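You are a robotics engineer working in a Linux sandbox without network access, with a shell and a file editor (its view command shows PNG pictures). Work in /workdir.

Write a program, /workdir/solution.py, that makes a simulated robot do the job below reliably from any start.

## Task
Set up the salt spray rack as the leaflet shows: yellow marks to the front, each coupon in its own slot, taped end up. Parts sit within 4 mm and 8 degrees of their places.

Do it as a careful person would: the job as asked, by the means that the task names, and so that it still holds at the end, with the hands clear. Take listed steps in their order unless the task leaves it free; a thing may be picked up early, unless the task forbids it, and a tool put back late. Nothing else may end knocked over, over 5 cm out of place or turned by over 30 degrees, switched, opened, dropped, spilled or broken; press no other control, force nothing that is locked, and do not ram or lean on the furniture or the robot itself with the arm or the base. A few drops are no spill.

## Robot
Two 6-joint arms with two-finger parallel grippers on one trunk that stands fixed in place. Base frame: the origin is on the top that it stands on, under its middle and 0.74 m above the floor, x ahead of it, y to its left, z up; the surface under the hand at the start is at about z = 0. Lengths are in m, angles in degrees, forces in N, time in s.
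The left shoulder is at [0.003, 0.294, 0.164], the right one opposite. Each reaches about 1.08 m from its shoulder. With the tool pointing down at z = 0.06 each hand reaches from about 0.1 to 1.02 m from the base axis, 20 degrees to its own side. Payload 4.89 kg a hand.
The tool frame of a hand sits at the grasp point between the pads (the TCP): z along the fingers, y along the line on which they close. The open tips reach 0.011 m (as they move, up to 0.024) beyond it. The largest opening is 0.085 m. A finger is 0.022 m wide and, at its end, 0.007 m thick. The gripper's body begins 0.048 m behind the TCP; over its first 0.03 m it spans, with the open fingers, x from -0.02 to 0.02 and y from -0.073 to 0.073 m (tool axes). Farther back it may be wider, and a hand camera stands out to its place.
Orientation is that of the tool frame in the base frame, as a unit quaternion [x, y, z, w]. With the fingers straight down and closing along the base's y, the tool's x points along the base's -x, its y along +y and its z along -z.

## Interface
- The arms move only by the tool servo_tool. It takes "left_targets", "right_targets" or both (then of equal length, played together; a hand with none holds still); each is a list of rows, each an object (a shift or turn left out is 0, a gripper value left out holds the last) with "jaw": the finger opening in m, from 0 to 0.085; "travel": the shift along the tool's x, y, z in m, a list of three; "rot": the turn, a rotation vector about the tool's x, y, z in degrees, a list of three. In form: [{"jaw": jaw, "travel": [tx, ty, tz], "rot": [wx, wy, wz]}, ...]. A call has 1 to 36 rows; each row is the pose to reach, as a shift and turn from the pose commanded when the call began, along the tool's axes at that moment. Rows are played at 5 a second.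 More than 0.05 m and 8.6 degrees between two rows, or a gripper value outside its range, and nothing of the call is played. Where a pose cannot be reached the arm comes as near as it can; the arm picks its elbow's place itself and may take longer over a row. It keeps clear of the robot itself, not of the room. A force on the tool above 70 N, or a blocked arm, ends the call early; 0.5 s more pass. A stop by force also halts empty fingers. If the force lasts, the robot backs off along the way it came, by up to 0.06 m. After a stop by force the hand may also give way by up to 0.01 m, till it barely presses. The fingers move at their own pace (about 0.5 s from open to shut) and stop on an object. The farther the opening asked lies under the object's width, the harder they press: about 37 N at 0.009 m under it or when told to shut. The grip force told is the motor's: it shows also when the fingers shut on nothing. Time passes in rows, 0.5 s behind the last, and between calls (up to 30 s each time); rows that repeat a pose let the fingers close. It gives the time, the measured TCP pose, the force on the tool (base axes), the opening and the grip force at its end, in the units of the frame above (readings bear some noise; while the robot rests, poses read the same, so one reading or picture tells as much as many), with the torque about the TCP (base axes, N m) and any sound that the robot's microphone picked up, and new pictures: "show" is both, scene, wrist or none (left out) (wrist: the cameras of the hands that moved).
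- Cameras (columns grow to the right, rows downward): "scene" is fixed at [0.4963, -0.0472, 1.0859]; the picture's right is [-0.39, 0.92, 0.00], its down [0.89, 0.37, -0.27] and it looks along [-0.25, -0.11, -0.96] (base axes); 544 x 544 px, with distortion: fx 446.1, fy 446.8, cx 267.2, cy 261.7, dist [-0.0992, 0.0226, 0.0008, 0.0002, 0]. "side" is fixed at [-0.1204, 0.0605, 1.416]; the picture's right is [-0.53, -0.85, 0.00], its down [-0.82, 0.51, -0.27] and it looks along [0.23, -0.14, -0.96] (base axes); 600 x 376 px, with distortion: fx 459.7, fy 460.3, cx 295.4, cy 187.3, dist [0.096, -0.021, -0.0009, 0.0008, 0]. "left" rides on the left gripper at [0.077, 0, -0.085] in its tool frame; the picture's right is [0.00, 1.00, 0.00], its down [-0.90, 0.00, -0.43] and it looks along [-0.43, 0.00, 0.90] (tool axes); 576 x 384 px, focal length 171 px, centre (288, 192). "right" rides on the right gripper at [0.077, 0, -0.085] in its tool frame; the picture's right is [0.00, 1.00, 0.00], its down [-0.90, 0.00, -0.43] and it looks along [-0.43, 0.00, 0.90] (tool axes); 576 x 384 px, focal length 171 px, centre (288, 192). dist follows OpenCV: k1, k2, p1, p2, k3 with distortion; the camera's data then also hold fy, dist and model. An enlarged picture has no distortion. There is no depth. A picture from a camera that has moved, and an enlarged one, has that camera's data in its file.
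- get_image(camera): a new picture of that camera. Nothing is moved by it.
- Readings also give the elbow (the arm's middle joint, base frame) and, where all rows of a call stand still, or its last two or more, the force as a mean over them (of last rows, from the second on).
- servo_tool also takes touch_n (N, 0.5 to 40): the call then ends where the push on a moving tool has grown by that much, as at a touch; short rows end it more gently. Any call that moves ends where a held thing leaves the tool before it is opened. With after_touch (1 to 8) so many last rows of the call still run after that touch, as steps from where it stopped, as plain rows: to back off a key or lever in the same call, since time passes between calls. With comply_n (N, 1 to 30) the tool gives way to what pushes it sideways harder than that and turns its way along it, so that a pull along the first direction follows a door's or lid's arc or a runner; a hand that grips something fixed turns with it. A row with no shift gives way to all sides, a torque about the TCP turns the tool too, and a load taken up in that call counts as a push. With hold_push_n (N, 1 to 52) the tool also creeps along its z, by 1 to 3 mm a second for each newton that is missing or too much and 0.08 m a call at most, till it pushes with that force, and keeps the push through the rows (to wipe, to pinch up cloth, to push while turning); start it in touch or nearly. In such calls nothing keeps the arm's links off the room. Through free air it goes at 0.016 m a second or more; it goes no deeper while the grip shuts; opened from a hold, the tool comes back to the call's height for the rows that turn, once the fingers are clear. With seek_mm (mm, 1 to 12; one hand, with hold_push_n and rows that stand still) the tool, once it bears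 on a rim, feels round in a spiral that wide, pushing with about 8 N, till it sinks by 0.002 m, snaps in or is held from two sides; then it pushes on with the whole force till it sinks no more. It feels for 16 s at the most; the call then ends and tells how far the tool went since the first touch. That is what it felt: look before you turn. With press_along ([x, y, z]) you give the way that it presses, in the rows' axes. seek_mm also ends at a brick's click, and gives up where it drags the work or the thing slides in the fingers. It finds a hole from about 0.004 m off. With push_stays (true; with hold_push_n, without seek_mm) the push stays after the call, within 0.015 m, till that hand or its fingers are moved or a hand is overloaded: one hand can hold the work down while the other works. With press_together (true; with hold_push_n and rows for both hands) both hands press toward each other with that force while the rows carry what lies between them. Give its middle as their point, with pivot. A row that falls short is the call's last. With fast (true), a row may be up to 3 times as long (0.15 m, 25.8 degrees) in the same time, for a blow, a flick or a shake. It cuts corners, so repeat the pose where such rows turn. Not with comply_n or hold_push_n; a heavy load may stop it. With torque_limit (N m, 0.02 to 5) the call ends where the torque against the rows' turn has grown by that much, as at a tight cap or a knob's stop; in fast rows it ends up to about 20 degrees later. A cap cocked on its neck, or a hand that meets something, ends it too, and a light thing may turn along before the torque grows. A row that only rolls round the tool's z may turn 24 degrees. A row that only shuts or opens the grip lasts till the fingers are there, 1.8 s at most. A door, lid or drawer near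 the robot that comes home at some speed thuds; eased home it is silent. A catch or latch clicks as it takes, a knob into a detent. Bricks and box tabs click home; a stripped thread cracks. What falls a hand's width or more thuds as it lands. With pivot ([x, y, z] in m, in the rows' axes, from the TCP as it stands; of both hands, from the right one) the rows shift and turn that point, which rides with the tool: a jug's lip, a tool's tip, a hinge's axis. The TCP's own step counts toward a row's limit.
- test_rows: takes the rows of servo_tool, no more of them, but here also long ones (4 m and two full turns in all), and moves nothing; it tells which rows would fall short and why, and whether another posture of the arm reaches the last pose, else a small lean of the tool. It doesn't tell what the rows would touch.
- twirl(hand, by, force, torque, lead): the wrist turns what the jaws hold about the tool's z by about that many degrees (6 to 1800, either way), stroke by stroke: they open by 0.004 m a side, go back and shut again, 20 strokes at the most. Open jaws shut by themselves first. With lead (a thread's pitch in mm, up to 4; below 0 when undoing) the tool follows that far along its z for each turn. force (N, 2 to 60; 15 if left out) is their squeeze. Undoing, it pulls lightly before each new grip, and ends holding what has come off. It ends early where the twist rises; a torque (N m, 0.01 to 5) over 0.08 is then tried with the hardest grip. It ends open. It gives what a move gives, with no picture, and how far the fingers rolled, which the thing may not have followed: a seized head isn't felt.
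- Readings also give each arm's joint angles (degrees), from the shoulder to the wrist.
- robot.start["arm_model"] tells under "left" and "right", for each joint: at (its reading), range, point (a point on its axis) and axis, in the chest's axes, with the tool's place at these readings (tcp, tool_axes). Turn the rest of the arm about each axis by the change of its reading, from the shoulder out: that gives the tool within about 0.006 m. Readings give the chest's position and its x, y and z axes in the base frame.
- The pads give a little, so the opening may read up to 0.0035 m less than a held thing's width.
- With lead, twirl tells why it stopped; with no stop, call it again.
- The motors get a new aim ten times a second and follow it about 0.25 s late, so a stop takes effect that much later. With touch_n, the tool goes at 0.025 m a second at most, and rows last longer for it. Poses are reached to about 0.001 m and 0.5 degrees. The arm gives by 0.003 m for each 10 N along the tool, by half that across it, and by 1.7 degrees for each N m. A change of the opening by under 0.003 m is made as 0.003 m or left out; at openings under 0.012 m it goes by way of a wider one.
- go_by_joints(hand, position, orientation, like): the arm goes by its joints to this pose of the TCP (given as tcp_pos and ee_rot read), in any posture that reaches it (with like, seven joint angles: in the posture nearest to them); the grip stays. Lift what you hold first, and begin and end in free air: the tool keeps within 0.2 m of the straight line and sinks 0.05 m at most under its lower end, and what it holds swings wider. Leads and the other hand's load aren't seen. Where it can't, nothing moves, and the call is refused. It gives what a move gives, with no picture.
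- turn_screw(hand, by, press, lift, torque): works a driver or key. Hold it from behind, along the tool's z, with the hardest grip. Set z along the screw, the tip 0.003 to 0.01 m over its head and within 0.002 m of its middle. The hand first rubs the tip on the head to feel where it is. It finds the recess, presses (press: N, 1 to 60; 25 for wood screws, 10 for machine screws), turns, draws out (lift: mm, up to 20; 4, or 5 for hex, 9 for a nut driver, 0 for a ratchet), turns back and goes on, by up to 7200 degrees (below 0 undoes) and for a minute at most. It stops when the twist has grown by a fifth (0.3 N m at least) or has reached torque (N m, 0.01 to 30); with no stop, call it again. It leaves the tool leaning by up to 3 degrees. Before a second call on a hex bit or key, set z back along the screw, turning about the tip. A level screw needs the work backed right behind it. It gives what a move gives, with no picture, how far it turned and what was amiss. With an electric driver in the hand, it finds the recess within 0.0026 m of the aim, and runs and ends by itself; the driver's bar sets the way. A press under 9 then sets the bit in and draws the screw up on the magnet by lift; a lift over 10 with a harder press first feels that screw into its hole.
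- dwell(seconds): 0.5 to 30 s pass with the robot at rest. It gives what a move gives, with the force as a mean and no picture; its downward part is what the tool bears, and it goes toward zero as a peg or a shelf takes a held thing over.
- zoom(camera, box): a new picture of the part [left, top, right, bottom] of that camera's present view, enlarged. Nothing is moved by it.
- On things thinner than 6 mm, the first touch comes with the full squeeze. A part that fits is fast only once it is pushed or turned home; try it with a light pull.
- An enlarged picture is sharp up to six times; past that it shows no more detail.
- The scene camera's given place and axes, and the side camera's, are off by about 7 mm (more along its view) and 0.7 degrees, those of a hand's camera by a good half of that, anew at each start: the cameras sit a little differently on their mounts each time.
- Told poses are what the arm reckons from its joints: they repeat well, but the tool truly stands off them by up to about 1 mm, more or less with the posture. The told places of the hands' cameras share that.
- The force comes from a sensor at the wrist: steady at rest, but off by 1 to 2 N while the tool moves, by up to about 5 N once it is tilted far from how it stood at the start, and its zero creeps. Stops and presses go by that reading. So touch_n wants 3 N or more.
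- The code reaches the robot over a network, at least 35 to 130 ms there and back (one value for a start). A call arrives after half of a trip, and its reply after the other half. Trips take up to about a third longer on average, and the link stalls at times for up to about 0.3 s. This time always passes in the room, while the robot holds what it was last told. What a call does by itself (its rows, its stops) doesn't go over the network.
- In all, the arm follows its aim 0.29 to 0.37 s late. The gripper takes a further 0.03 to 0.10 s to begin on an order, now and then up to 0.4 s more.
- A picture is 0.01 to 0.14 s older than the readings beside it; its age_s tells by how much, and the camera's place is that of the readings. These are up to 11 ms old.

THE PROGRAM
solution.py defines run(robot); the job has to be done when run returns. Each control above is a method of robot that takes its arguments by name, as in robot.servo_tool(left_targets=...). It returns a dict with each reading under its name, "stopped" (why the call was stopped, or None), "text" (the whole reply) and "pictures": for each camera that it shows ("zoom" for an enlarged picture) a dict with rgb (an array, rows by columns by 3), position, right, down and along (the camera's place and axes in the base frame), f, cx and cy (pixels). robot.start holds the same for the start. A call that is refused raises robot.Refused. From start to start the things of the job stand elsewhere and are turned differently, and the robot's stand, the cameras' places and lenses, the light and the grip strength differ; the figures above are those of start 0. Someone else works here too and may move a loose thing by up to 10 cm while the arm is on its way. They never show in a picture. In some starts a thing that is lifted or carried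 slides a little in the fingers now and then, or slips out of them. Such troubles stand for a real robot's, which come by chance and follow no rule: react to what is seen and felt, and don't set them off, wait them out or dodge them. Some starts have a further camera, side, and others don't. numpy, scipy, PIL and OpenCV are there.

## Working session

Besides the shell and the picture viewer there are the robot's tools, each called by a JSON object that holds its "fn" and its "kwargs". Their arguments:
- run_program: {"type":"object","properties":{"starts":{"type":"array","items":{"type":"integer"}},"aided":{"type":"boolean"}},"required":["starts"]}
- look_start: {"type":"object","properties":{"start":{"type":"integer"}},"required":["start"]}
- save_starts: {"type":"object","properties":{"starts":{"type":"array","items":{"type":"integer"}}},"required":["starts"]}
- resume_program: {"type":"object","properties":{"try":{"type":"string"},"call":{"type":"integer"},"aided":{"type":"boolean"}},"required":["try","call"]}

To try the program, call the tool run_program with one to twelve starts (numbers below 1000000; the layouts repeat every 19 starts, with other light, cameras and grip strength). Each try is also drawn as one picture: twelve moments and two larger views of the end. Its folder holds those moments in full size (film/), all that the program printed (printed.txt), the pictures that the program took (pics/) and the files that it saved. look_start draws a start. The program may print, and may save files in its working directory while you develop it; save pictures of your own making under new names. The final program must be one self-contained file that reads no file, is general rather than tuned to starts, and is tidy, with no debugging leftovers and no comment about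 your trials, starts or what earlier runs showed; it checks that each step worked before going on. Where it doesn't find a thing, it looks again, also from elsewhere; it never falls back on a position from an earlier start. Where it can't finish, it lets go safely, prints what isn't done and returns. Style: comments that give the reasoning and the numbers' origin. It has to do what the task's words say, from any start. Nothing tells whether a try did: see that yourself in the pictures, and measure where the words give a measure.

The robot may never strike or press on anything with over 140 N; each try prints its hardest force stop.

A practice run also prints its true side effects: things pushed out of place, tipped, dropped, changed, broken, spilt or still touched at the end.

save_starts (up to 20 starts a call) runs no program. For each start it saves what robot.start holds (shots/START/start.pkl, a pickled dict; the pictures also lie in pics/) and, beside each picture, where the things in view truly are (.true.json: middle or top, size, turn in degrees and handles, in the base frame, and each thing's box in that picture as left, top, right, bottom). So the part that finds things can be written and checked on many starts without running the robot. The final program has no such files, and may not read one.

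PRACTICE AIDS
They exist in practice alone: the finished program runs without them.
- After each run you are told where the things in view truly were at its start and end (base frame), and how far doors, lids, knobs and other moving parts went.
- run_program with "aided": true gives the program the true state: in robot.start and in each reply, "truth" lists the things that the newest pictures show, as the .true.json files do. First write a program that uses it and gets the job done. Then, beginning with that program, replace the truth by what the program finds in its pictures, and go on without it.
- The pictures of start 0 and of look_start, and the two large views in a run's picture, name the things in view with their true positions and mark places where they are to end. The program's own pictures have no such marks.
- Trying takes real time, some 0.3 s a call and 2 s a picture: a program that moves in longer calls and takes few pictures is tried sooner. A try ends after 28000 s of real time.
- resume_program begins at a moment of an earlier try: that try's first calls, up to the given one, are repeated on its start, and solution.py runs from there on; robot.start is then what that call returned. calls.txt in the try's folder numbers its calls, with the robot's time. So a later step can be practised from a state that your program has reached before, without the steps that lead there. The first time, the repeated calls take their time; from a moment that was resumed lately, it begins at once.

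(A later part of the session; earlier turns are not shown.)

```bash
cd /workdir && cat src/90_job.py
```

```text
# ------------------------------------------------------------------ the job
# Forces (N) that count as a touch: well over the sensor's drift, and too little to harm a part.
TOUCH, SNAG = 7, 15
# Told to shut this far under a part's width, the jaws press with their full force.
SQUEEZE = 0.012
# Where a part that has met the rim of its seat is tried next (m, across its axis).
NUDGES = 0.0013 * np.array([(0, 0), (0, 0), (1, 0), (-1, 0), (0, 1), (0, -1), (1, 1), (-1, -1), (1, -1), (-1, 1)])
PATIENCE = 18  # tries in a row that leave the rack no fuller, before the job is given up


def leaflet_steps(base):
    """What the leaflet shows, step by step; left and right are as seen from the base's yellow front.

    Combs go in with their yellow marks to the front. Their slots lean back by 20 degrees,
    and a coupon tips 3 degrees farther in its slot."""
    pockets = [Place(COMB, base, shift(x, 0, PLATE_Z), 0.007) for x in (-POCKET_X, POCKET_X)]
    sockets = [Place(COLLECTOR, base, shift(x, 0, PLATE_Z), 0.016) for x in (-SOCKET_X, SOCKET_X)]
    rows = [[Place(kind, pocket, shift(0, y - 0.0036, 0.006) @ turn("x", -20), 0.021,
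                   shift(0, y - 0.004, 0.0055) @ turn("x", -23)) for kind, pocket in zip(COUPONS[i:], pockets)]
            for i, y in ((0, 0.03), (2, 0), (4, -0.03))]
    return [pockets, *rows, sockets, [Place(FUNNEL, socket, shift(z=0.048), 0.027) for socket in sockets]]


def square(X, reach):
    return X[0] - reach, X[0] + reach, X[1] - reach, X[1] + reach


class Job(Body):
    def __init__(self, robot):
        super().__init__(robot)
        self.steps = leaflet_steps(self.scene.base)
        self.places = [place for step in self.steps for place in step]
        self.failed, self.missed, self.stuck = Counter(), Counter(), Counter()
        self.errands = []  # parts to be taken out into the open, one after another, before the job goes on

    # -------------------------------------------------------------- knowing where things are
    def survey(self):
        """Finds the table and what stands on it, and with that how the two cameras truly sit."""
        scene = self.scene
        for hand in HANDS:
            self.line(hand, shift(z=max(0.4 - self.tool(hand)[2, 3], 0)) @ self.tool(hand), rest=2)
        views = [self.look(hand) for hand in HANDS]
        for times in (2, 3):
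            scene.table = table_extent(views)
            views = self.sweep(times, views)
            scene.table = table_extent(views)
            scene.take_stock(views)
            self.locks = None
        for thing in (scene.leaflet, scene.base, scene.stand):
            if not thing.known:
                raise Trouble(f"the {thing.name} is not in view")
        close = [view for hand in HANDS[::-1] for thing in (scene.base, scene.stand)
                 for view in self.around(thing.points(), 0.32, 2, [hand], subject=thing, margin=0.05)]
        calibrate(scene.known(), views + close, scene.hiding)
        for camera in self.cameras.values():
            camera.whiten(close, scene.base, scene.hiding(scene.base))
        scene.tell_ends(scene.base, close)
        scene.sort_coupons(close)

    def vouch(self):
        """A part that others still sit in is there, however little of it shows."""
        for place in self.places:
            if place.filled() and place.under() in self.scene.parts:
                place.under().known = True

    def review(self, views, X):
        self.scene.review(views, X)
        self.vouch()

    def hints(self, thing):
        """Poses that a lost thing is likely to be in: where it was, or in a seat made for it."""
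        hints = [thing.T] if thing.T is not None else []
        hints += [p.rest() for p in self.places if p.kind is thing.kind and p.ready() and not p.filled()]
        return hints + (self.scene.vacant_holders() if thing.kind in COUPONS and self.scene.stand.known else [])

    def search(self, thing):
        """Looks for a lost thing round where it was, then all over the table; tells whether it was found."""
        scene, was, wrong = self.scene, thing.T, []

        def found(views, area):
            for _ in range(3):
                if not scene.find(thing, views, area, self.hints(thing), True, not_at=wrong):
                    break
                wrong.append(thing.middle())
                if self.inspect(thing):
                    return True
                thing.T = was
            return False

        if was is not None:
            X = thing.middle()
            views = self.around(patch(X, 0.13), 0.34, 3, slopes=(55, 68, 80))
            self.review(views, X)
            if found(views, square(X, 0.22)):
                return True
        return found(self.sweep(), scene.table)

    def inspect(self, thing):
        """Settles from close by how a thing lies that has been seen roughly; tells whether it is there."""
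        scene, X = self.scene, thing.middle()
        views = self.around(thing.points(), 0.17 + 1.2 * thing.look.size, 3, subject=thing, margin=0.035)
        if not views:  # it is checked when the hand comes for it
            return True
        self.review(views, X)
        thing.known = False
        if scene.find(thing, views, square(X, 0.04), self.hints(thing), True):
            scene.tell_ends(thing, views)
            thing.known = scene.refit(thing, views, ANYHOW)
        self.judge(thing, views)
        return thing.known

    def vacate(self, thing):
        for place in self.places:
            if place.part is thing:
                place.part = None

    def judge(self, thing, views):
        """Notes which of its places a part that has just been measured is in; tells whether it is in one."""
        self.vacate(thing)
        for place in [p for p in self.places if p.kind is thing.kind and thing.known and p.ready()]:
            if within(thing.kind, thing.T, place.rest(), 0.015, 15):
                self.scene.confirm(place.under(), place.holder_pose(), views)
                # Stricter than the task's 4 mm and 8 degrees, for a comb with one end on its pocket's rim
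                # is only 3.5 mm high and 4 degrees off.
                D = thing.middle() - apply(place.rest(), thing.look.centre)
                if D[2] < 0.0025 and within(thing.kind, thing.T, place.rest(), 0.004, 3.5 if thing.kind is COMB else 6):
                    place.part = thing
                    self.scene.put(thing, place.rest())
                    return True
        return False

    def refit_base(self, views):
        """Measures the base anew if enough of it shows, and takes the parts in it along; tells whether it is there."""
        base = self.scene.base
        if agreement(base.look, base.T, views, self.scene.hiding(base))[0] >= ENOUGH:
            base.known = self.scene.refit(base, views)
        for place in self.places:
            if place.filled() and place.ready():
                self.scene.put(place.part, place.rest())
        return base.known

    def see_load(self, place=None, witnessed=False):
        """Measures how the held part sits now; returns its hand's view, which also shows the place.

        If `witnessed`, the other hand looks on. Its view is laid on the holder, so that it tells how part and
        holder stand to each other."""
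        grip = self.grip
        hand, thing = grip.hand, grip.thing
        if self.jaw(hand) < grip.width - SQUEEZE / 2:
            self.lose()
            raise Trouble(f"the {thing.name} has slipped out")
        points = np.vstack([thing.points(), patch(place.goal()[:3, 3], 0.04)]) if place else thing.points()
        views = [self.look(hand, points, 0.02)]
        if witnessed:
            views.append(self.look(other(hand), points, 0.04))
            masked = copy(views[1])
            masked.robot = masked.robot + thing.solids()
            self.scene.anchor(masked, place.under())
            views[1].told = masked.told
        T = self.scene.refit_held(thing, self.tool(hand), views)
        if T is None:
            raise Trouble(f"the {thing.name} is not seen between the fingers")
        thing.T, grip.T = T, inv(T) @ self.tool(hand)
        grip.plain = self.scene.exposed(thing, T, views)
        views[0].robot += thing.solids()
        return views[0]

    def post_witness(self):
        """Brings the free hand to where it sees the held part from the side; tells whether there is such a place."""
        thing, hands = self.grip.thing, [other(self.grip.hand)]
        return any(self.around(thing.points(), far, 1, hands, (25, 38, 52), thing) for far in (0.3, 0.42, 0.55))

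    # -------------------------------------------------------------- moving a part
    def stand_off(self, hand, T, jaw):
        """The pose straight behind T that has the tips clear of loose things, as far as there is room."""
        poses = np.array([T @ shift(z=-d) for d in np.arange(0, 0.101, 0.01)])
        paths = [(T, behind) for behind in poses]
        room = (Space(hand, jaw, self.scene.obstacles(), self.scene.table).room(paths) + (0, 0.004)).min(1)
        for i in range(1, len(poses)):
            if room[i] < min(room[0] - 0.002, 0.001) or room[i] < -0.5:
                return poses[i - 1]
            if i * 0.01 >= LIFT and apply(poses[i], (0, 0, tip_reach(jaw)))[2] > OVER_LOOSE:
                break
        return poses[i]

    def withdraw(self, hand):
        T = self.stand_off(hand, self.tool(hand), self.jaw(hand))
        self.park(other(hand), self.parks(hand, [T]))
        self.line(hand, T, 0.015, rest=2)

    def pick(self, move):
        """Takes a part up; tells False, with nothing touched, if it does not lie quite as planned for."""
        scene, thing, hand, grasp = self.scene, move.thing, move.hand, move.grasp
        jaw, planned = min(grasp.width + PLAY, OPEN), thing.T
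        hover = self.stand_off(hand, move.pick, jaw)
        self.set_jaw(hand, jaw)
        if not self.travel(hand, hover, [move.pick, move.put, self.stand_off(hand, move.put, jaw)]):
            raise Trouble(f"there is no way to the {thing.name}")
        known = scene.known()
        self.review([self.look(hand)], thing.middle())
        views = [self.look(hand, thing.points())]
        thing.known = scene.refit(thing, views)
        if thing.known:
            scene.tell_ends(thing, views)
        if scene.known() != known or not within(thing.kind, thing.T, planned, 0.004, 5):
            return False

        def aim():
            return min(thing.T @ thing.kind.alike @ grasp.T, key=lambda T: gap(T, move.pick)[1])

        self.settle(hand, aim() @ inv(move.pick) @ hover)
        if self.line(hand, aim(), 0.005, touch=TOUCH):
            thing.known = False
            raise Trouble(f"the fingers met something on their way to the {thing.name}")
        self.settle(hand, aim())
        views.append(self.look(hand, thing.points()))
        thing.known = not scene.gone(thing, views[1:]) and scene.refit(thing, views)
        if not thing.known:
            raise Trouble(f"the {thing.name} is not between the fingers")
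        if grasp.skim and self.line(hand, shift(z=-0.012) @ self.tool(hand), 0.001, touch=TOUCH):
            # The tips swing forward as they shut; they are to end just on the surface.
            advance = (tip_reach(grasp.width) - tip_reach(jaw)) * -self.tool(hand)[2, 2]
            self.line(hand, shift(z=0.8 * advance) @ self.tool(hand))
        self.set_jaw(hand, grasp.width - SQUEEZE)
        # The jaws centre the part between them.
        T = inv(thing.T) @ self.tool(hand)
        self.grip = Grip(hand, thing, grasp.width, T @ shift(y=(inv(self.tool(hand)) @ aim())[1, 3]))
        thing.known = False
        self.vacate(thing)
        if abs(self.jaw(hand) - grasp.width) > 0.005:
            self.lose()
            raise Trouble(f"the jaws did not shut on the {thing.name} as they should")
        if self.line(hand, pose(LIFT * way_out(thing.T)) @ self.tool(hand), 0.005, rest=2, touch=SNAG):
            raise Trouble(f"the {thing.name} is caught on something")
        self.see_load()
        return True

    def put(self, place):
        """Takes the held part to a place, lets it in and sees how it has come to rest."""
        scene, grip = self.scene, self.grip
        hand, thing = grip.hand, grip.thing
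        tools, Q, cost = Planner(self, thing, self.failed).ways(hand, grip, place.lowest())
        if not len(tools):
            raise Trouble(f"the {thing.name} does not fit in as it is held")
        chosen = tools[np.argmin(cost + 0.5 * norm((Q - self.joints(hand)) * SWEEP))]
        spin = inv(place.lowest()) @ chosen @ inv(grip.T)

        def at(height, nudge=(0, 0)):
            return pose(height * way_out(place.goal())) @ place.goal() @ shift(*nudge) @ spin @ grip.T

        def height():
            return (thing.T[:3, 3] - place.goal()[:3, 3]) @ way_out(place.goal())

        def check_holder():
            if place.holder:
                place.under().known = scene.confirm(place.under(), place.holder_pose(), views[-2:])
                self.vouch()
            if not place.ready():
                raise Trouble(f"the {place.under().name} is not where it was")

        if not self.travel(hand, at(LIFT), [chosen]):
            raise Trouble(f"there is no way to carry the {thing.name}")
        views = [self.see_load(place), self.look(hand)]
        views[1].robot += thing.solids()
        self.review(views[1:], place.goal()[:3, 3])
        if place in self.places and not self.refit_base(views) or not place.ready():
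            raise Trouble("the rack is not as it was")
        check_holder()
        witnessed = False
        for i, nudge in enumerate(NUDGES):
            if place.holder and not witnessed and (i == 1 or i == 0 and not grip.plain):
                witnessed = self.post_witness()
                self.see_load(place, witnessed)
            self.settle(hand, at(place.depth + 0.008))
            views.append(self.see_load(place, witnessed))
            check_holder()
            self.settle(hand, at(place.depth + 0.004, nudge))
            # The arm gives by 2 mm before the touch is felt, and the part may have slid up a little.
            touched = self.line(hand, at(-0.007, nudge), 0.002, touch=TOUCH)
            if not (touched and place.home(height())):
                self.see_load(place, witnessed)
            if touched and place.home(height()):
                break
            self.line(hand, pose((place.depth + 0.008 - height()) * way_out(place.goal())) @ self.tool(hand), 0.008)
        else:
            if place.holder:
                place.under().known = False
            raise Trouble(f"the {thing.name} does not go in")
        self.grip = None
        scene.put(thing, place.rest())
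        self.set_jaw(hand, grip.width + PLAY)
        self.withdraw(hand)
        views = [self.look(hand, thing.points(), 0.03)]
        seen = scene.refit(thing, views, ANYHOW)
        scene.tell_ends(thing, views)
        if not (seen and self.judge(thing, views)):
            self.inspect(thing)

    def push(self, move):
        """Pushes a part along the table with the shut fingertips."""
        hand = move.hand
        self.set_jaw(hand, 0)
        if not self.travel(hand, self.stand_off(hand, move.pick, 0), [move.pick, move.put]):
            raise Trouble(f"there is no way to the {move.thing.name}")
        if not self.line(hand, move.pick, 0.005, touch=TOUCH):
            self.line(hand, move.put, 0.005, touch=TOUCH)
            self.line(hand, pose(0.008 * unit(move.pick[:3, 3] - move.put[:3, 3])) @ self.tool(hand), 0.005)
            move.thing.T = move.place.T
        self.withdraw(hand)

    def make(self, move):
        """Carries a move out; tells False if it has to be redrawn. It counts as a failed try in later plans."""
        tried = (move.thing, move.hand), (move.thing, move.hand, move.grasp)
        self.failed.update(tried)
        self.coming = move.place.solids()
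        if not move.grasp:
            self.push(move)
        elif self.pick(move):
            self.put(move.place)
        else:
            self.failed.subtract(dict.fromkeys(tried, 0.8))  # nothing was touched, so it hardly counts
            return False
        return True

    def put_aside(self):
        """Puts the held part down at the first stop that suits the grip."""
        self.see_load()
        planner = Planner(self, self.grip.thing, self.failed)
        for stop in planner.refuges():
            if planner.vacant(stop) and len(planner.ways(self.grip.hand, self.grip, stop.lowest())[0]):
                return self.put(stop)
        raise Trouble("there is nowhere to put it")

    def recover(self):
        """Frees the hand after trouble. A part that cannot be put aside is lowered till it touches."""
        hand = self.busy
        if self.scene.table is None:  # nothing has been touched yet
            return
        if self.grip:
            with suppress(Trouble):
                self.put_aside()
        if self.grip:
            with suppress(Trouble):
                self.line(hand, shift(z=0.015 - self.tool(hand)[2, 3]) @ self.tool(hand), 0.005, touch=TOUCH)
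            self.lose()
        self.withdraw(hand)
        self.call("dwell", seconds=2)  # what has fallen comes to rest

    # -------------------------------------------------------------- the steps
    def loose(self):
        return [thing for thing in self.scene.known(*(p.part for p in self.places)) if thing in self.scene.parts]

    def waiting(self, places):
        """The loose parts that could go into these places now, each with those that are for its kind."""
        pairs = [(thing, [p for p in places if p.kind is thing.kind and p.ready() and not p.filled()])
                 for thing in self.loose()]
        return [(thing, own) for thing, own in pairs if own]

    def rescue(self, move):
        """The move that first brings nearer a part which this move would cut off by barring a shoulder, or None."""
        now, then = self.swings(), self.swings(move)
        if all(then[hand][0] <= now[hand][0] + 2 and then[hand][1] >= now[hand][1] - 2 for hand in HANDS):
            return None
        for thing, own in self.waiting(self.places):
            later = Planner(self, thing, self.failed, then)
            if thing is not move.thing and not later.suited(own):
                first = Planner(self, thing, self.failed).detour(own, later)
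                if first:
                    return first
        return None

    def unblock(self, thing, places):
        """The errands after which a part can be got to the places: a loose neighbour is taken away, or else
        the rack is emptied, last part first, as far as it covers the part or bars a shoulder from it."""
        ends = np.array([thing.middle(), *(place.goal()[:3, 3] for place in places)])
        for neighbour in self.loose():
            if neighbour is not thing and norm(ends - neighbour.middle()).min() < 0.15:
                freed = Planner(self, thing, self.failed, without=[neighbour]).suited(places)
                if freed and Planner(self, neighbour, self.failed).remove():
                    return [neighbour]
        seated = []
        for place in self.places[::-1]:
            if place.filled() and place.kind is not COMB:
                seated.append(place.part)
                if Planner(self, thing, self.failed, without=seated).suited(places):
                    return [*seated, thing]
        return []

    def advance(self, places):
        """Makes the easiest move that brings a part to one of the places, or nearer to it."""
        jobs, move = [(Planner(self, thing, self.failed), own) for thing, own in self.waiting(places)], None
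        for way, fair in ((Planner.direct, 12), (Planner.detour, 24), (Planner.extract, np.inf)):
            move = cheapest([move, *(way(*job) for job in jobs)])
            if move and move.cost < fair:
                return self.make(self.rescue(move) or move)
        # What this step needs may be missing, misjudged or hemmed in; then pushing it and making room take turns.
        self.missed.clear()
        for thing, own in self.waiting(places):
            if not self.errands and self.inspect(thing):
                self.stuck[thing] += 1
                self.errands = [] if self.stuck[thing] % 2 else self.unblock(thing, own)
                move = not self.errands and Planner(self, thing, self.failed).shove()
                if move:
                    self.make(move)
            thing.known = False
        raise Trouble(f"there is no {places[0].kind.name} that can be taken")

    def check(self):
        """Looks the finished rack over from all sides; a part that is in doubt counts as lost."""
        scene = self.scene
        views = self.around(np.vstack([p.part.points() for p in self.places]), 0.36, 4, subject=scene.base)
        self.refit_base(views)
        for thing in scene.parts:
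            match = scene.match(thing, thing.T, views, ANYHOW)
            thing.known = match.score >= LIKELY and within(thing.kind, match.T, thing.T, 0.004, 7)
        self.vouch()
        return all(place.filled() for place in self.places)

    def work(self):
        """Does one more piece of the job; tells whether all of it is done."""
        if self.scene.stand.kind is FULL_STAND:
            self.survey()
        for thing in self.scene.things:
            if not thing.known and self.missed[thing] < 2 and not self.search(thing):
                self.missed[thing] += 1
        if self.errands:
            move = self.errands[0].known and Planner(self, self.errands[0], self.failed).remove()
            if not move or self.make(move):
                self.errands.pop(0)
            return False
        for step in self.steps:
            places = [place for place in step if not place.filled()]
            if places:
                self.advance(places)
                return False
        return self.check()

    def run(self):
        done, shaken, counts, patience = False, False, [0], PATIENCE
        while not done and patience:
            try:
                if shaken:
                    shaken = False
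                    self.recover()
                done = self.work()
            except Trouble as trouble:
                print(f"Trouble: {trouble}.")
                shaken = True
            filled = sum(place.filled() for place in self.places)
            patience = PATIENCE if filled > max(counts) else patience - (filled <= counts[-1])
            counts.append(filled)
        if self.scene.table is not None:
            with suppress(Trouble):
                if shaken:
                    self.recover()
                self.park(self.busy, self.parks(other(self.busy), [self.tool(other(self.busy))]))
        missing = [place.kind.name for place in self.places if not place.filled()]
        print(f"Not in place: {', '.join(missing)}." if missing else "The rack is set up.")


def run(robot):
    Job(robot).run()
```

```bash
cd /workdir && cat src/75_body.py src/80_planner.py
```

```text
# ------------------------------------------------------------------ getting about and looking
# An empty hand travels 20 mm above whatever stands loose (79 mm at most), so that it does
# not matter if something has been moved there. Until the leaflet is found it stays above that.
OVER_LOOSE, OVER_LEAFLET = 0.1, 0.29
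# A load is carried low and slowly (m a row), so that it does not get far if it slips out.
TRAVEL_STEP, CARRY_STEP = 0.045, 0.022
# At these angles of the first joint an arm faces the middle of the table, and has the mast in its way.
INWARD, BEFORE_MAST = 45, 106
# Postures with the hand high up, in which an arm can wait; at HOME it is over its own side.
PARKS = np.array([(q1, q2, q3, q2 + q3, 90, 0) for q1 in range(-150, BEFORE_MAST, 15)
                  for q2, q3 in ((0, 50), (0, 25), (-20, 70), (-40, 90), (-20, 95), (15, 40))], float)
HOME = np.array([0.0, -20, 70, 50, 90, 0])


class Grip:
    """What a hand holds. T is the tool's pose in the thing's frame; `plain` is whether it was well seen."""

    def __init__(self, hand, thing, width, T):
        self.hand, self.thing, self.width, self.T, self.plain = hand, thing, width, T, True


def at_large(hand, Q):
    """Which postures have the hand neither behind the mast nor over the other shoulder, where it gets hemmed in."""
    X = skeleton(hand, Q)[0][:, :3, 3] * MIRROR[hand]
    return ((Q[:, 0] < BEFORE_MAST) & ((X[:, 0] > 0.03) | (X[:, 1] < -0.1))
            & (norm(X[:, :2] - ARM_FOOT[:2] * (1, -1)) > 0.22))


def patch(X, reach):
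    """Points on a square of the table about X, at the height of things that lie on it."""
    return np.array([(X[0] + a, X[1] + b, 0.03) for a in (-reach, 0, reach) for b in (-reach, 0, reach)])


class Body(Arms):
    """The robot in its scene: it looks at things and finds its way round them."""

    def __init__(self, robot):
        super().__init__(robot)
        self.scene, self.grip = Scene(), None
        self.cameras = {hand: Camera(robot.start["pictures"][hand]) for hand in HANDS}
        self.busy = HANDS[0]  # the hand that travelled last
        self.coming = []  # the solids of the part that is being moved, as it is going to stand
        self.trail = []  # the hands that were driven, each with the corners of its way, last first
        # The shoulders stay as they are until it has been seen what stands near them.
        self.locks = {hand: self.joints(hand)[0] + np.array([-1.5, 1.5]) for hand in HANDS}

    def call(self, name, **arguments):
        reply = super().call(name, **arguments)
        if self.grip:
            self.grip.thing.T = self.tool(self.grip.hand) @ inv(self.grip.T)
            if "left the tool" in (reply.get("stopped") or ""):
                name = self.grip.thing.name
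                self.lose()
                raise Trouble(f"the {name} has slipped out")
        return reply

    def tool(self, hand):
        """The tool's true pose, as far as the errors of the joints are known."""
        return small(self.cameras[hand].joint_errors @ twists(hand, self.joints(hand))) @ super().tool(hand)

    def lose(self):
        """Opens the hand and takes its part to be somewhere on the table below."""
        grip, self.grip = self.grip, None
        grip.thing.T = grounded(grip.thing.look, grip.thing.T)
        self.set_jaw(grip.hand, grip.width + PLAY)

    def holds(self, hand):
        return self.grip is not None and self.grip.hand == hand

    def arm(self, hand, skin=0.0):
        return arm_solids(hand, self.joints(hand), hand_spheres(self.jaw(hand)), skin)

    def floor(self, hand):
        return 0 if self.holds(hand) else OVER_LOOSE if self.scene.leaflet.known else OVER_LEAFLET

    def space(self, hand, alone=False):
        """The room that an arm has now; `alone` leaves the other arm out."""
        thing = load = None
        if self.holds(hand):
            thing = self.grip.thing
            load = np.column_stack([apply(inv(self.grip.T), thing.kind.spheres[:, :3]), thing.kind.spheres[:, 3]])
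        solids, q = self.scene.obstacles(thing), self.joints(hand)
        return Space(hand, self.jaw(hand), solids, self.scene.table,
                     self.locks[hand] if self.locks else swing(hand, q, solids),
                     None if alone else self.joints(other(hand)), load)

    def swings(self, move=None, without=()):
        """How far each arm can swing now, or once a move has been made while the other arm waits inward."""
        postures = {hand: self.joints(hand) for hand in HANDS}
        solids = self.scene.obstacles(move and move.thing, *without)
        if move:
            postures[other(move.hand)][0] = np.clip(INWARD, *self.space(other(move.hand)).swing)
            postures[move.hand] = solve_arm(move.hand, move.put)[0]
            solids += move.place.solids()
        return {hand: swing(hand, postures[hand], solids) for hand in HANDS}

    def bar(self, hand):
        """The angle of the first joint behind which an arm would be shut in by the coming part, or by another."""
        return swing(hand, np.array([INWARD, *self.joints(hand)[1:]]), self.scene.obstacles() + self.coming)[0]

    def drive(self, hand, q, detours=True):
        """Moves an arm into a posture; tells whether there was a way. It halts at each corner, not to cut it."""
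        came = [corner for arm, corners in self.trail[:-9:-1] if arm == hand for corner in corners]
        space = self.space(hand)
        legs = space.route(self.joints(hand), q, self.floor(hand), detours, came)
        if not legs and self.holds(hand):
            space.margins = TIGHT_MARGINS
            legs = space.route(self.joints(hand), q, self.floor(hand), detours, came)
        step = CARRY_STEP if self.holds(hand) else TRAVEL_STEP
        if legs:
            self.trail.append((hand, [leg[0] for leg in legs[::-1]]))
        try:
            for leg in legs or []:
                self.follow(hand, skeleton(hand, stretch(leg, 0.004))[0], step, rest=2 * (leg is legs[-1]))
        except Short:
            return False
        return bool(legs)

    def parks(self, hand, poses):
        """Postures, best first, in which the other arm is high up and lets this one into the poses.

        It has to do so for the first two; for later ones it can still be moved."""
        idle, now, bar = other(hand), self.joints(other(hand)), self.bar(other(hand))
        goals = solve_arm(hand, poses)
        goals = goals[~np.isnan(goals[:, 0])]
        Q = np.vstack([goals, stretch([self.joints(hand), *goals], 0.08)])

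        def room(q):
            return Space(hand, self.jaw(hand), [], self.scene.table, neighbour=q).gaps(Q)[:, 2]

        wanted, parks = np.minimum(room(None), 0.03) - 0.005, [now] * bool(self.tool(idle)[2, 3] > 0.33)
        if parks and np.all(room(now) >= wanted) and now[0] > bar:
            return parks
        space = self.space(idle, alone=True)
        others = np.unique(space.swung(PARKS + [0, 0, 0, 0, 0, now[5]]), axis=0)
        parks = [(room(q), q) for q in [*parks, *others[space.roomy(others, OVER_LEAFLET)]]]
        parks.sort(key=lambda p: (max(np.max(wanted - p[0]), 0), p[1][0] < bar, norm((p[1] - now) * SWEEP)))
        return [q for rooms, q in parks if np.all((rooms > np.minimum(wanted, -0.004))[:min(len(goals), 2)])][:6]

    def park(self, hand, postures):
        return any(np.array_equal(q, self.joints(hand)) or self.drive(hand, q, detours)
                   for detours, count in ((False, 6), (True, 2)) for q in postures[:count])

    def travel(self, hand, T, then=()):
        """Takes a hand to the pose T, with room for the poses that come `then`; tells whether it got there."""
        q = solve_arm(hand, T)[0]
        if np.isnan(q).any():
            return False
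        if self.holds(other(hand)):  # that arm is to stay as it is
            return self.drive(hand, q)
        self.busy = hand
        parks = self.parks(hand, [T, *then])
        if not parks and not self.holds(hand):  # a load may be what bars the other shoulder
            return False
        if self.park(other(hand), parks) and self.drive(hand, q):
            return True
        self.draw_back(hand)
        return self.park(other(hand), self.parks(hand, [T, *then])) and self.drive(hand, q)

    def draw_back(self, first):
        """Takes both arms HOME. Where they bar each other, they go back the way that they came."""
        def home(hand):
            return self.drive(hand, self.space(hand).swung(HOME + [0, 0, 0, 0, 0, self.joints(hand)[5]]))

        for hand, corners in self.trail[:-5:-1]:
            first_home = home(first)
            if home(other(first)) and (first_home or home(first)):
                break
            self.drive(hand, corners[-1])

    def look(self, hand, points=None, margin=0.015):
        """A view through the hand's camera, enlarged to the points if any are given."""
        camera, tool = self.cameras[hand], self.tool(hand)
        part = camera.part(None if points is None else apply(inv(tool @ MOUNT), points), margin)
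        picture = self.call("zoom", camera=hand, box=part)["pictures"]["zoom"]
        if tool[2, 3] > OVER_LEAFLET:
            camera.balance(picture)
        robot = (arm_solids(hand, self.joints(hand), [], 0.01)[:-1] + MAST
                 + self.arm(other(hand), 0.008)
                 + [Solid(tool @ shift(*s[:3]), (0, 0, 0), s[3], True) for s in hand_spheres(self.jaw(hand))[:-3]])
        return View(picture, camera, super().tool(hand), twists(hand, self.joints(hand)), robot)

    def effort(self, hand, Q):
        """How far it is to these postures (m); a change of hands counts as a metre, for the other has to make room."""
        return norm((Q - self.joints(hand)) * SWEEP) + (hand != self.busy)

    def around(self, points, distance, count, hands=HANDS, slopes=(45, 58, 72), subject=None, margin=0.015):
        """Up to `count` views of the points from `distance` away, from sides that are open and differ.

        The sides are drawn anew each time, so that a second look shows something new."""
        rng, X = self.scene.rng, (points.min(0) + points.max(0)) / 2
        a, e = (np.radians(v).ravel() for v in np.meshgrid(np.arange(0, 360, 30) + rng.uniform(0, 30), slopes))
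        sights = np.column_stack([np.cos(a) * np.cos(e), np.sin(a) * np.cos(e), -np.sin(e)])
        laden = self.arm(self.grip.hand) if self.grip else []
        near = [s for s in self.scene.hiding(subject) + FIXED + laden if s.distance(X) < distance]
        hidden = np.array([np.any([s.blocks(X - distance * d, points) for s in near], 0).mean() for d in sights])
        if subject and subject.kind in COUPONS:
            hidden += 0.6 * (1 - np.abs(sights @ subject.T[:3, 1])) ** 2
        # The points are put 15 degrees above the picture's middle, clear of the fingers.
        tools = np.array([frame(X - distance * d, d, np.cross(d, UP)) @ turn("z", roll) @ turn("x", -15) @ inv(MOUNT)
                          for d in sights for roll in (0, 90, 180, 270)])
        sights, cost = np.repeat(sights, 4, 0), np.repeat(5 * hidden, 4) + 1 + tools[:, 2, 2]
        Q, costs = {hand: solve_arm(hand, tools) for hand in hands}, {}
        for hand in hands:
            space = self.space(hand, alone=True)
            space.solids += grown(laden, GUARD_OTHER + 0.025)  # that arm has still to move a little
            costs[hand] = np.where(space.roomy(Q[hand], self.floor(hand)) & at_large(hand, Q[hand]), cost, np.inf)
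            costs[hand] += 5 * (Q[hand][:, 0] < self.bar(hand)) * bool(self.grip)
        views = []
        for _ in range(count + 2):
            total = {h: costs[h] + np.nan_to_num(self.effort(h, Q[h])) for h in hands}
            hand = min(hands, key=lambda h: total[h].min())
            i = total[hand].argmin()
            if len(views) == count or np.isinf(total[hand][i]):
                break
            if self.jaw(hand) < 0.05:
                self.set_jaw(hand, 0.06)
            if self.travel(hand, tools[i]):
                views.append(self.look(hand, points, margin))
            costs[hand][i] = np.inf
            for h in hands:
                costs[h] += 3 * np.exp(-(angle(sights, sights[i]) / (0.7 * (90 - np.mean(slopes)) + 12)) ** 2)
        return views

    def sweep(self, times=2, views=()):
        """Adds views from high up until each spot of the table has been seen so many times, or cannot be."""
        X = grid(self.scene.table + (0.02, 0, 0.02, 0), 0.05, 0.03)
        views, things, offers = list(views), self.scene.leaflet.solids() if self.scene.leaflet.known else [], []

        def worth(eye, seen):  # beyond half a metre things get too small
            return seen * np.minimum(0.5 / norm(X - eye), 1) ** 2

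        for hand in HANDS:
            space = self.space(hand, alone=True)
            Q = space.draw(self.scene.rng, 1500)
            Q = Q[(np.abs(skeleton(hand, Q)[0][:, 2, 3] - 0.37) < 0.12) & at_large(hand, Q)]
            fixed = things + MAST + arm_solids(other(hand), self.joints(other(hand)), [], 0.01)[:3]
            for q in Q[space.roomy(Q, self.floor(hand))][:120]:
                tool = skeleton(hand, q)[0][0]
                eye, (x, y, z) = (tool @ MOUNT)[:3, 3], apply(inv(tool @ MOUNT), X).T
                seen = (np.abs(x) < z) & (y > -z) & (y < 0.15 * z)  # the part of the picture above the fingers
                for s in fixed + arm_solids(hand, q, [], 0.01)[:5]:
                    seen[seen] = ~s.blocks(eye, X[seen])
                offers.append((hand, q, tool, eye, worth(eye, seen)))
        need = times - sum(worth(view.T[:3, 3], view.sees(X, things)) for view in views) + np.zeros(len(X))
        for _ in range(16):
            gains = [np.minimum(need.clip(0), offer[4]).sum() for offer in offers]
            if max(gains, default=0) < 6:
                break
            efforts = [2 + self.effort(*offer[:2]) for offer in offers]
            hand, _, tool, eye, shown = offers.pop(np.argmax(np.divide(gains, efforts)))
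            if self.travel(hand, tool):
                views.append(self.look(hand, X[shown > 0], 0.03))
                need -= worth(eye, views[-1].sees(X, things))
                offers = [offer for offer in offers if norm(offer[3] - eye) > 0.06]
        return views


# ------------------------------------------------------------------ choosing how to move a part
LIFT = 0.04  # parts and fingers are drawn out this far; the deepest seat is 27 mm
# Things must not be brushed. The guard only holds the hand back, which at worst leaves less of the pads on the part.
LEAST_ROOM = (0.0012, -0.008)
# How the hand may be turned for a push: each way round, and upright or leaning to any side.
PUSHING = np.array([turn("z", side) @ turn("y", lean) @ turn("z", roll - side) @ DOWN for roll in range(0, 360, 90)
                    for lean in (0, 25, 50) for side in (range(0, 360, 45) if lean else (0,))])
Move = namedtuple("Move", "cost thing hand grasp pick put place")


def way_out(T):
    """A part that stands is drawn out along its own axis, any other straight up."""
    return T[:3, 2] if T[2, 2] > 0.85 else UP


def glide(way):
    """Shifts along a straight way, set closest where it begins."""
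    return np.array([pose(share * way) for share in (0, 0.2, 0.5, 1)])


class Place:
    """A part is let in `depth` deep to the pose T, and comes to rest at `settled`.

    Both are in the frame of `holder`: a thing, the part in another place, or None for the robot's. A place
    without a holder is on the table; there the fingers may touch first, and the part drops by `depth` at most."""

    def __init__(self, kind, holder, T, depth=0.0, settled=None):
        self.kind, self.holder, self.depth, self.part = kind, holder, depth, None
        self.T, self.settled = T, T if settled is None else settled

    def under(self):
        return self.holder.part if isinstance(self.holder, Place) else self.holder

    def ready(self):
        return self.holder is None or (self.under() is not None and self.under().known)

    def filled(self):
        return self.part is not None and self.part.known

    def goal(self):
        return self.T if self.holder is None else self.under().T @ self.T

    def lowest(self):
        """The part's lowest pose in which the hand must have room."""
        return self.goal() if self.holder else shift(z=self.depth) @ self.goal()

    def home(self, height):
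        """Whether a part that is stopped so high above T has passed the rim, and can be let go."""
        return height < (0.4 * self.depth if self.holder else self.depth + 0.004)

    def rest(self):
        return self.goal() @ inv(self.T) @ self.settled

    def solids(self):
        return [s.moved(self.rest()) for s in self.kind.solids]

    def holder_pose(self):
        """A part that holds another has under a millimetre of play in its own place."""
        return self.holder.rest() if isinstance(self.holder, Place) else self.holder.T


class Planner:
    """Chooses hand and grasp for a part in the scene as it is now, or as it would be with other `swings` or
    `without` some things. A plain move costs under 3; slant, lack of room and `failed` tries add to that."""

    def __init__(self, body, thing, failed, swings=None, without=()):
        self.body, self.scene, self.thing, self.failed, self.without = body, body.scene, thing, failed, without
        self.solids, self.swings = self.scene.obstacles(thing, *without), swings or body.swings(without=without)
        self.memory = {}

    def rate(self, hand, tools, *legs):
        """What the lean of these tool poses and the lack of room on their paths cost; infinite where they cannot be.

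        A leg is a path for each pose, the jaw opening on it and the solids to keep off."""
        ok, room = tools[:, 2, 2] < -0.25, np.full((len(tools), 2), FAR)  # the hand leans by 75 degrees at most
        for paths, jaw, solids in legs:
            if ok.any():
                space = Space(hand, jaw, solids, self.scene.table, self.swings[hand])
                room[ok] = np.minimum(room[ok], space.room(paths[ok]))
                ok &= np.all(room > LEAST_ROOM, 1)
        return (np.where(ok, 2 * (1 + tools[:, 2, 2]), np.inf) + np.interp(room[:, 0], (0, 0.004, 0.012), (4, 0.7, 0))
                + np.interp(room[:, 1], (-0.008, 0, 0.008), (8, 0.7, 0)))

    def ways(self, hand, grasp, T):
        """The tool poses for a grasp of the part at T, one for each turn that leaves the part the same,
        with their postures and their costs."""
        key = hand, grasp, T.tobytes()
        if key not in self.memory:
            tools = T @ self.thing.kind.alike @ grasp.T
            cost = self.rate(hand, tools, (tools[:, None] @ glide(-LIFT * UP), grasp.width + PLAY, self.solids),
                             (glide(LIFT * way_out(T)) @ tools[:, None], grasp.width, self.solids))
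            ok = np.isfinite(cost)
            self.memory[key] = tools[ok], solve_arm(hand, tools[ok]), cost[ok]
        return self.memory[key]

    def grasps(self, T):
        """The grasps for the part at T, cheapest first. Only what lies within 14 degrees of flat can be skimmed."""
        return sorted((g for g in self.thing.kind.grasps if not g.skim or abs(T[2, 1]) > 0.97), key=lambda g: g.cost)

    def vacant(self, place):
        """Whether the part's way into a place is free of other parts."""
        G = place.goal()
        P, r = carried(glide(LIFT * way_out(G)) @ G, self.thing.kind.spheres)
        others = self.scene.obstacles(self.thing, *self.without, place.under(), *self.scene.things[:4])
        return clearance(others, P, r).min() > -0.001

    def move(self, T, place):
        """The cheapest way to take the part from the pose T to a place, or None."""
        best = None
        for grasp in self.grasps(T) if self.vacant(place) else ():
            if best and grasp.cost + 0.5 >= best.cost:
                break
            for hand in HANDS:
                picks, q1, cost1 = self.ways(hand, grasp, T)
                if not len(picks):
                    continue
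                puts, q2, cost2 = self.ways(hand, grasp, place.lowest())
                if not len(puts):
                    continue
                cost = grasp.cost + 2 * self.failed[self.thing, hand, grasp] + self.failed[self.thing, hand] ** 2 / 2
                cost = cost + cost1 + 0.2 * norm((q1 - self.body.joints(hand)) * SWEEP)
                cost = cost[:, None] + cost2 + 0.5 * norm((q1[:, None] - q2) * SWEEP)
                i, j = np.unravel_index(cost.argmin(), cost.shape)
                if not best or cost[i, j] < best.cost:
                    best = Move(cost[i, j], self.thing, hand, grasp, picks[i], puts[j], place)
        return best

    def spots(self, lies):
        """Places in the roomiest spots of the table, for the part turned in these ways."""
        scene, kind, X = self.scene, self.thing.kind, self.thing.middle()
        P = grid(scene.table + (0.12, -0.1, 0.1, -0.1), 0.02, 0.02)
        room = np.min([s.distance(P) for s in self.solids + grown(FIXED, 0.05)], 0)
        merit = np.where(room > kind.look.size + 0.015, np.minimum(room, 0.13) - 0.1 * norm(P - X), -np.inf)
        for _ in range(9):
            spot = P[merit.argmax()]
            if np.isinf(merit.max()):
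                return
            merit[norm(P - spot) < 0.15] = -np.inf
            for T in lies:
                centred = shift(*-apply(T, kind.look.centre)[:2]) @ grounded(kind.look, T)
                for yaw in (0,) if kind.round and abs(T[2, 2]) > 0.99 else range(0, 360, 45):
                    yield Place(kind, None, flat(*spot[:2], yaw) @ centred, 0.008)

    def stops(self):
        """Places where the part can be put down and taken anew: holders of the stand, free spots of the table."""
        scene, kind = self.scene, self.thing.kind
        if kind in COUPONS and scene.stand.known:
            for T in sorted(scene.vacant_holders(), key=lambda T: norm(T[:3, 3] - self.thing.middle())):
                yield Place(kind, scene.stand, inv(scene.stand.T) @ T, HOLDER_DEPTH)
        yield from self.spots(kind.rests)

    def direct(self, places, T=None):
        return cheapest(self.move(self.thing.T if T is None else T, place) for place in places)

    def detour(self, places, later=None):
        """The move to a stop from which this planner, or a `later` one, gets the part on to one of the places."""
        found = []
        for stop in self.stops():
            first = self.direct([stop])
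            onward = first and (later or self).direct(places, stop.goal())
            if onward:
                found.append(first._replace(cost=first.cost + onward.cost + 2))
            if len(found) == 6:
                break
        return cheapest(found)

    def suited(self, places):
        return bool(self.direct(places) or self.detour(places))

    def refuges(self):
        """The stops, and failing those, spots for the part turned just as it is."""
        return [*self.stops(), *self.spots([self.thing.T])]

    def remove(self):
        """A move that gets the part out into the open, or None."""
        return next(filter(None, (self.direct([stop]) for stop in self.refuges())), None)

    def extract(self, places):
        """The same as a first step towards the places. It is of no use if it is they that are hemmed in,
        or if it leaves the part where it is."""
        move = any(self.move(place.goal(), place) for place in places) and self.remove()
        if move and norm(apply(move.place.goal(), self.thing.look.centre) - self.thing.middle()) > 0.05:
            return move._replace(cost=move.cost + 12)
        return None

    def ease(self, T):
        """What the cheapest grasp of the part at T costs."""
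        least = np.inf
        for grasp in self.grasps(T):
            if grasp.cost < least:
                least = min(least, *(grasp.cost + self.ways(hand, grasp, T)[2].min(initial=np.inf) for hand in HANDS))
        return least

    def push(self, heading, far):
        """The move of shut fingertips that pushes the part so far along the table, or None."""
        thing, (near, back, right, left) = self.thing, self.scene.table
        P = apply(thing.T, thing.look.rim)
        F = flat(*thing.middle()[:2], yaw_of(thing.T) + heading, P[:, 2].min())
        path = P + np.linspace(0, far, 10)[:, None, None] * F[:3, 0]
        room = clearance(self.solids + FIXED, path, 0)
        on_table = np.all((path[-1, :, :2] > (near, right)) & (path[-1, :, :2] < (back, left)))
        # It is to pass 3 mm clear of other things, but may slide along what it leans on.
        if not on_table or room.min() < np.clip(room[0] - 0.005, -0.002, 0.003):
            return None
        # The tips, 22 by 14 mm, come down 18 mm behind the part (more if they lean over it), too low to tip it.
        x, y, z = apply(inv(F), P).T
        start = F @ shift(x[np.abs(y) < 0.02].min() - 0.018, 0, np.clip(0.4 * z.max(), 0.002, 0.008))
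        tools = np.array([start @ shift(-z.max() * max(R[0, 2] / R[2, 2], 0), 0, np.abs(R[2, :2]) @ (0.011, 0.007))
                          @ R @ shift(z=-tip_reach(0)) for R in PUSHING])
        along, goal = glide((far + 0.008) * F[:3, 0]) @ tools[:, None], pose(far * F[:3, 0]) @ thing.T
        legs = ((tools[:, None] @ glide(-LIFT * UP), 0, self.solids + thing.solids()), (along, 0, self.solids),
                (along[:, -1:] @ glide(-LIFT * UP), 0, self.solids))
        costs = {hand: self.rate(hand, tools, *legs) for hand in HANDS}
        return cheapest(Move(cost, thing, hand, None, tools[i], along[i, -1], Place(thing.kind, None, goal))
                        for hand in HANDS for i, cost in enumerate(costs[hand]) if np.isfinite(cost))

    def shove(self):
        """A short push to where the part is much easier to grasp (any push, if it cannot be grasped now), or None.

        Pushed askew it may spin, and chance has a say so that a push that did not help is not repeated."""
        offers, now = [], self.ease(self.thing.T)
        for heading in range(0, 360, 30):
            for far in (0.03, 0.06, 0.09):
                move = self.push(heading, far)
                then = min(self.ease(move.place.T), 100) if move else np.inf
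                if then < now - 3:
                    offers.append(move._replace(cost=move.cost + then + (heading % 90 > 0) + self.scene.rng.uniform()))
        return cheapest(offers)


def cheapest(moves):
    return min(filter(None, moves), key=lambda move: move.cost, default=None)
```

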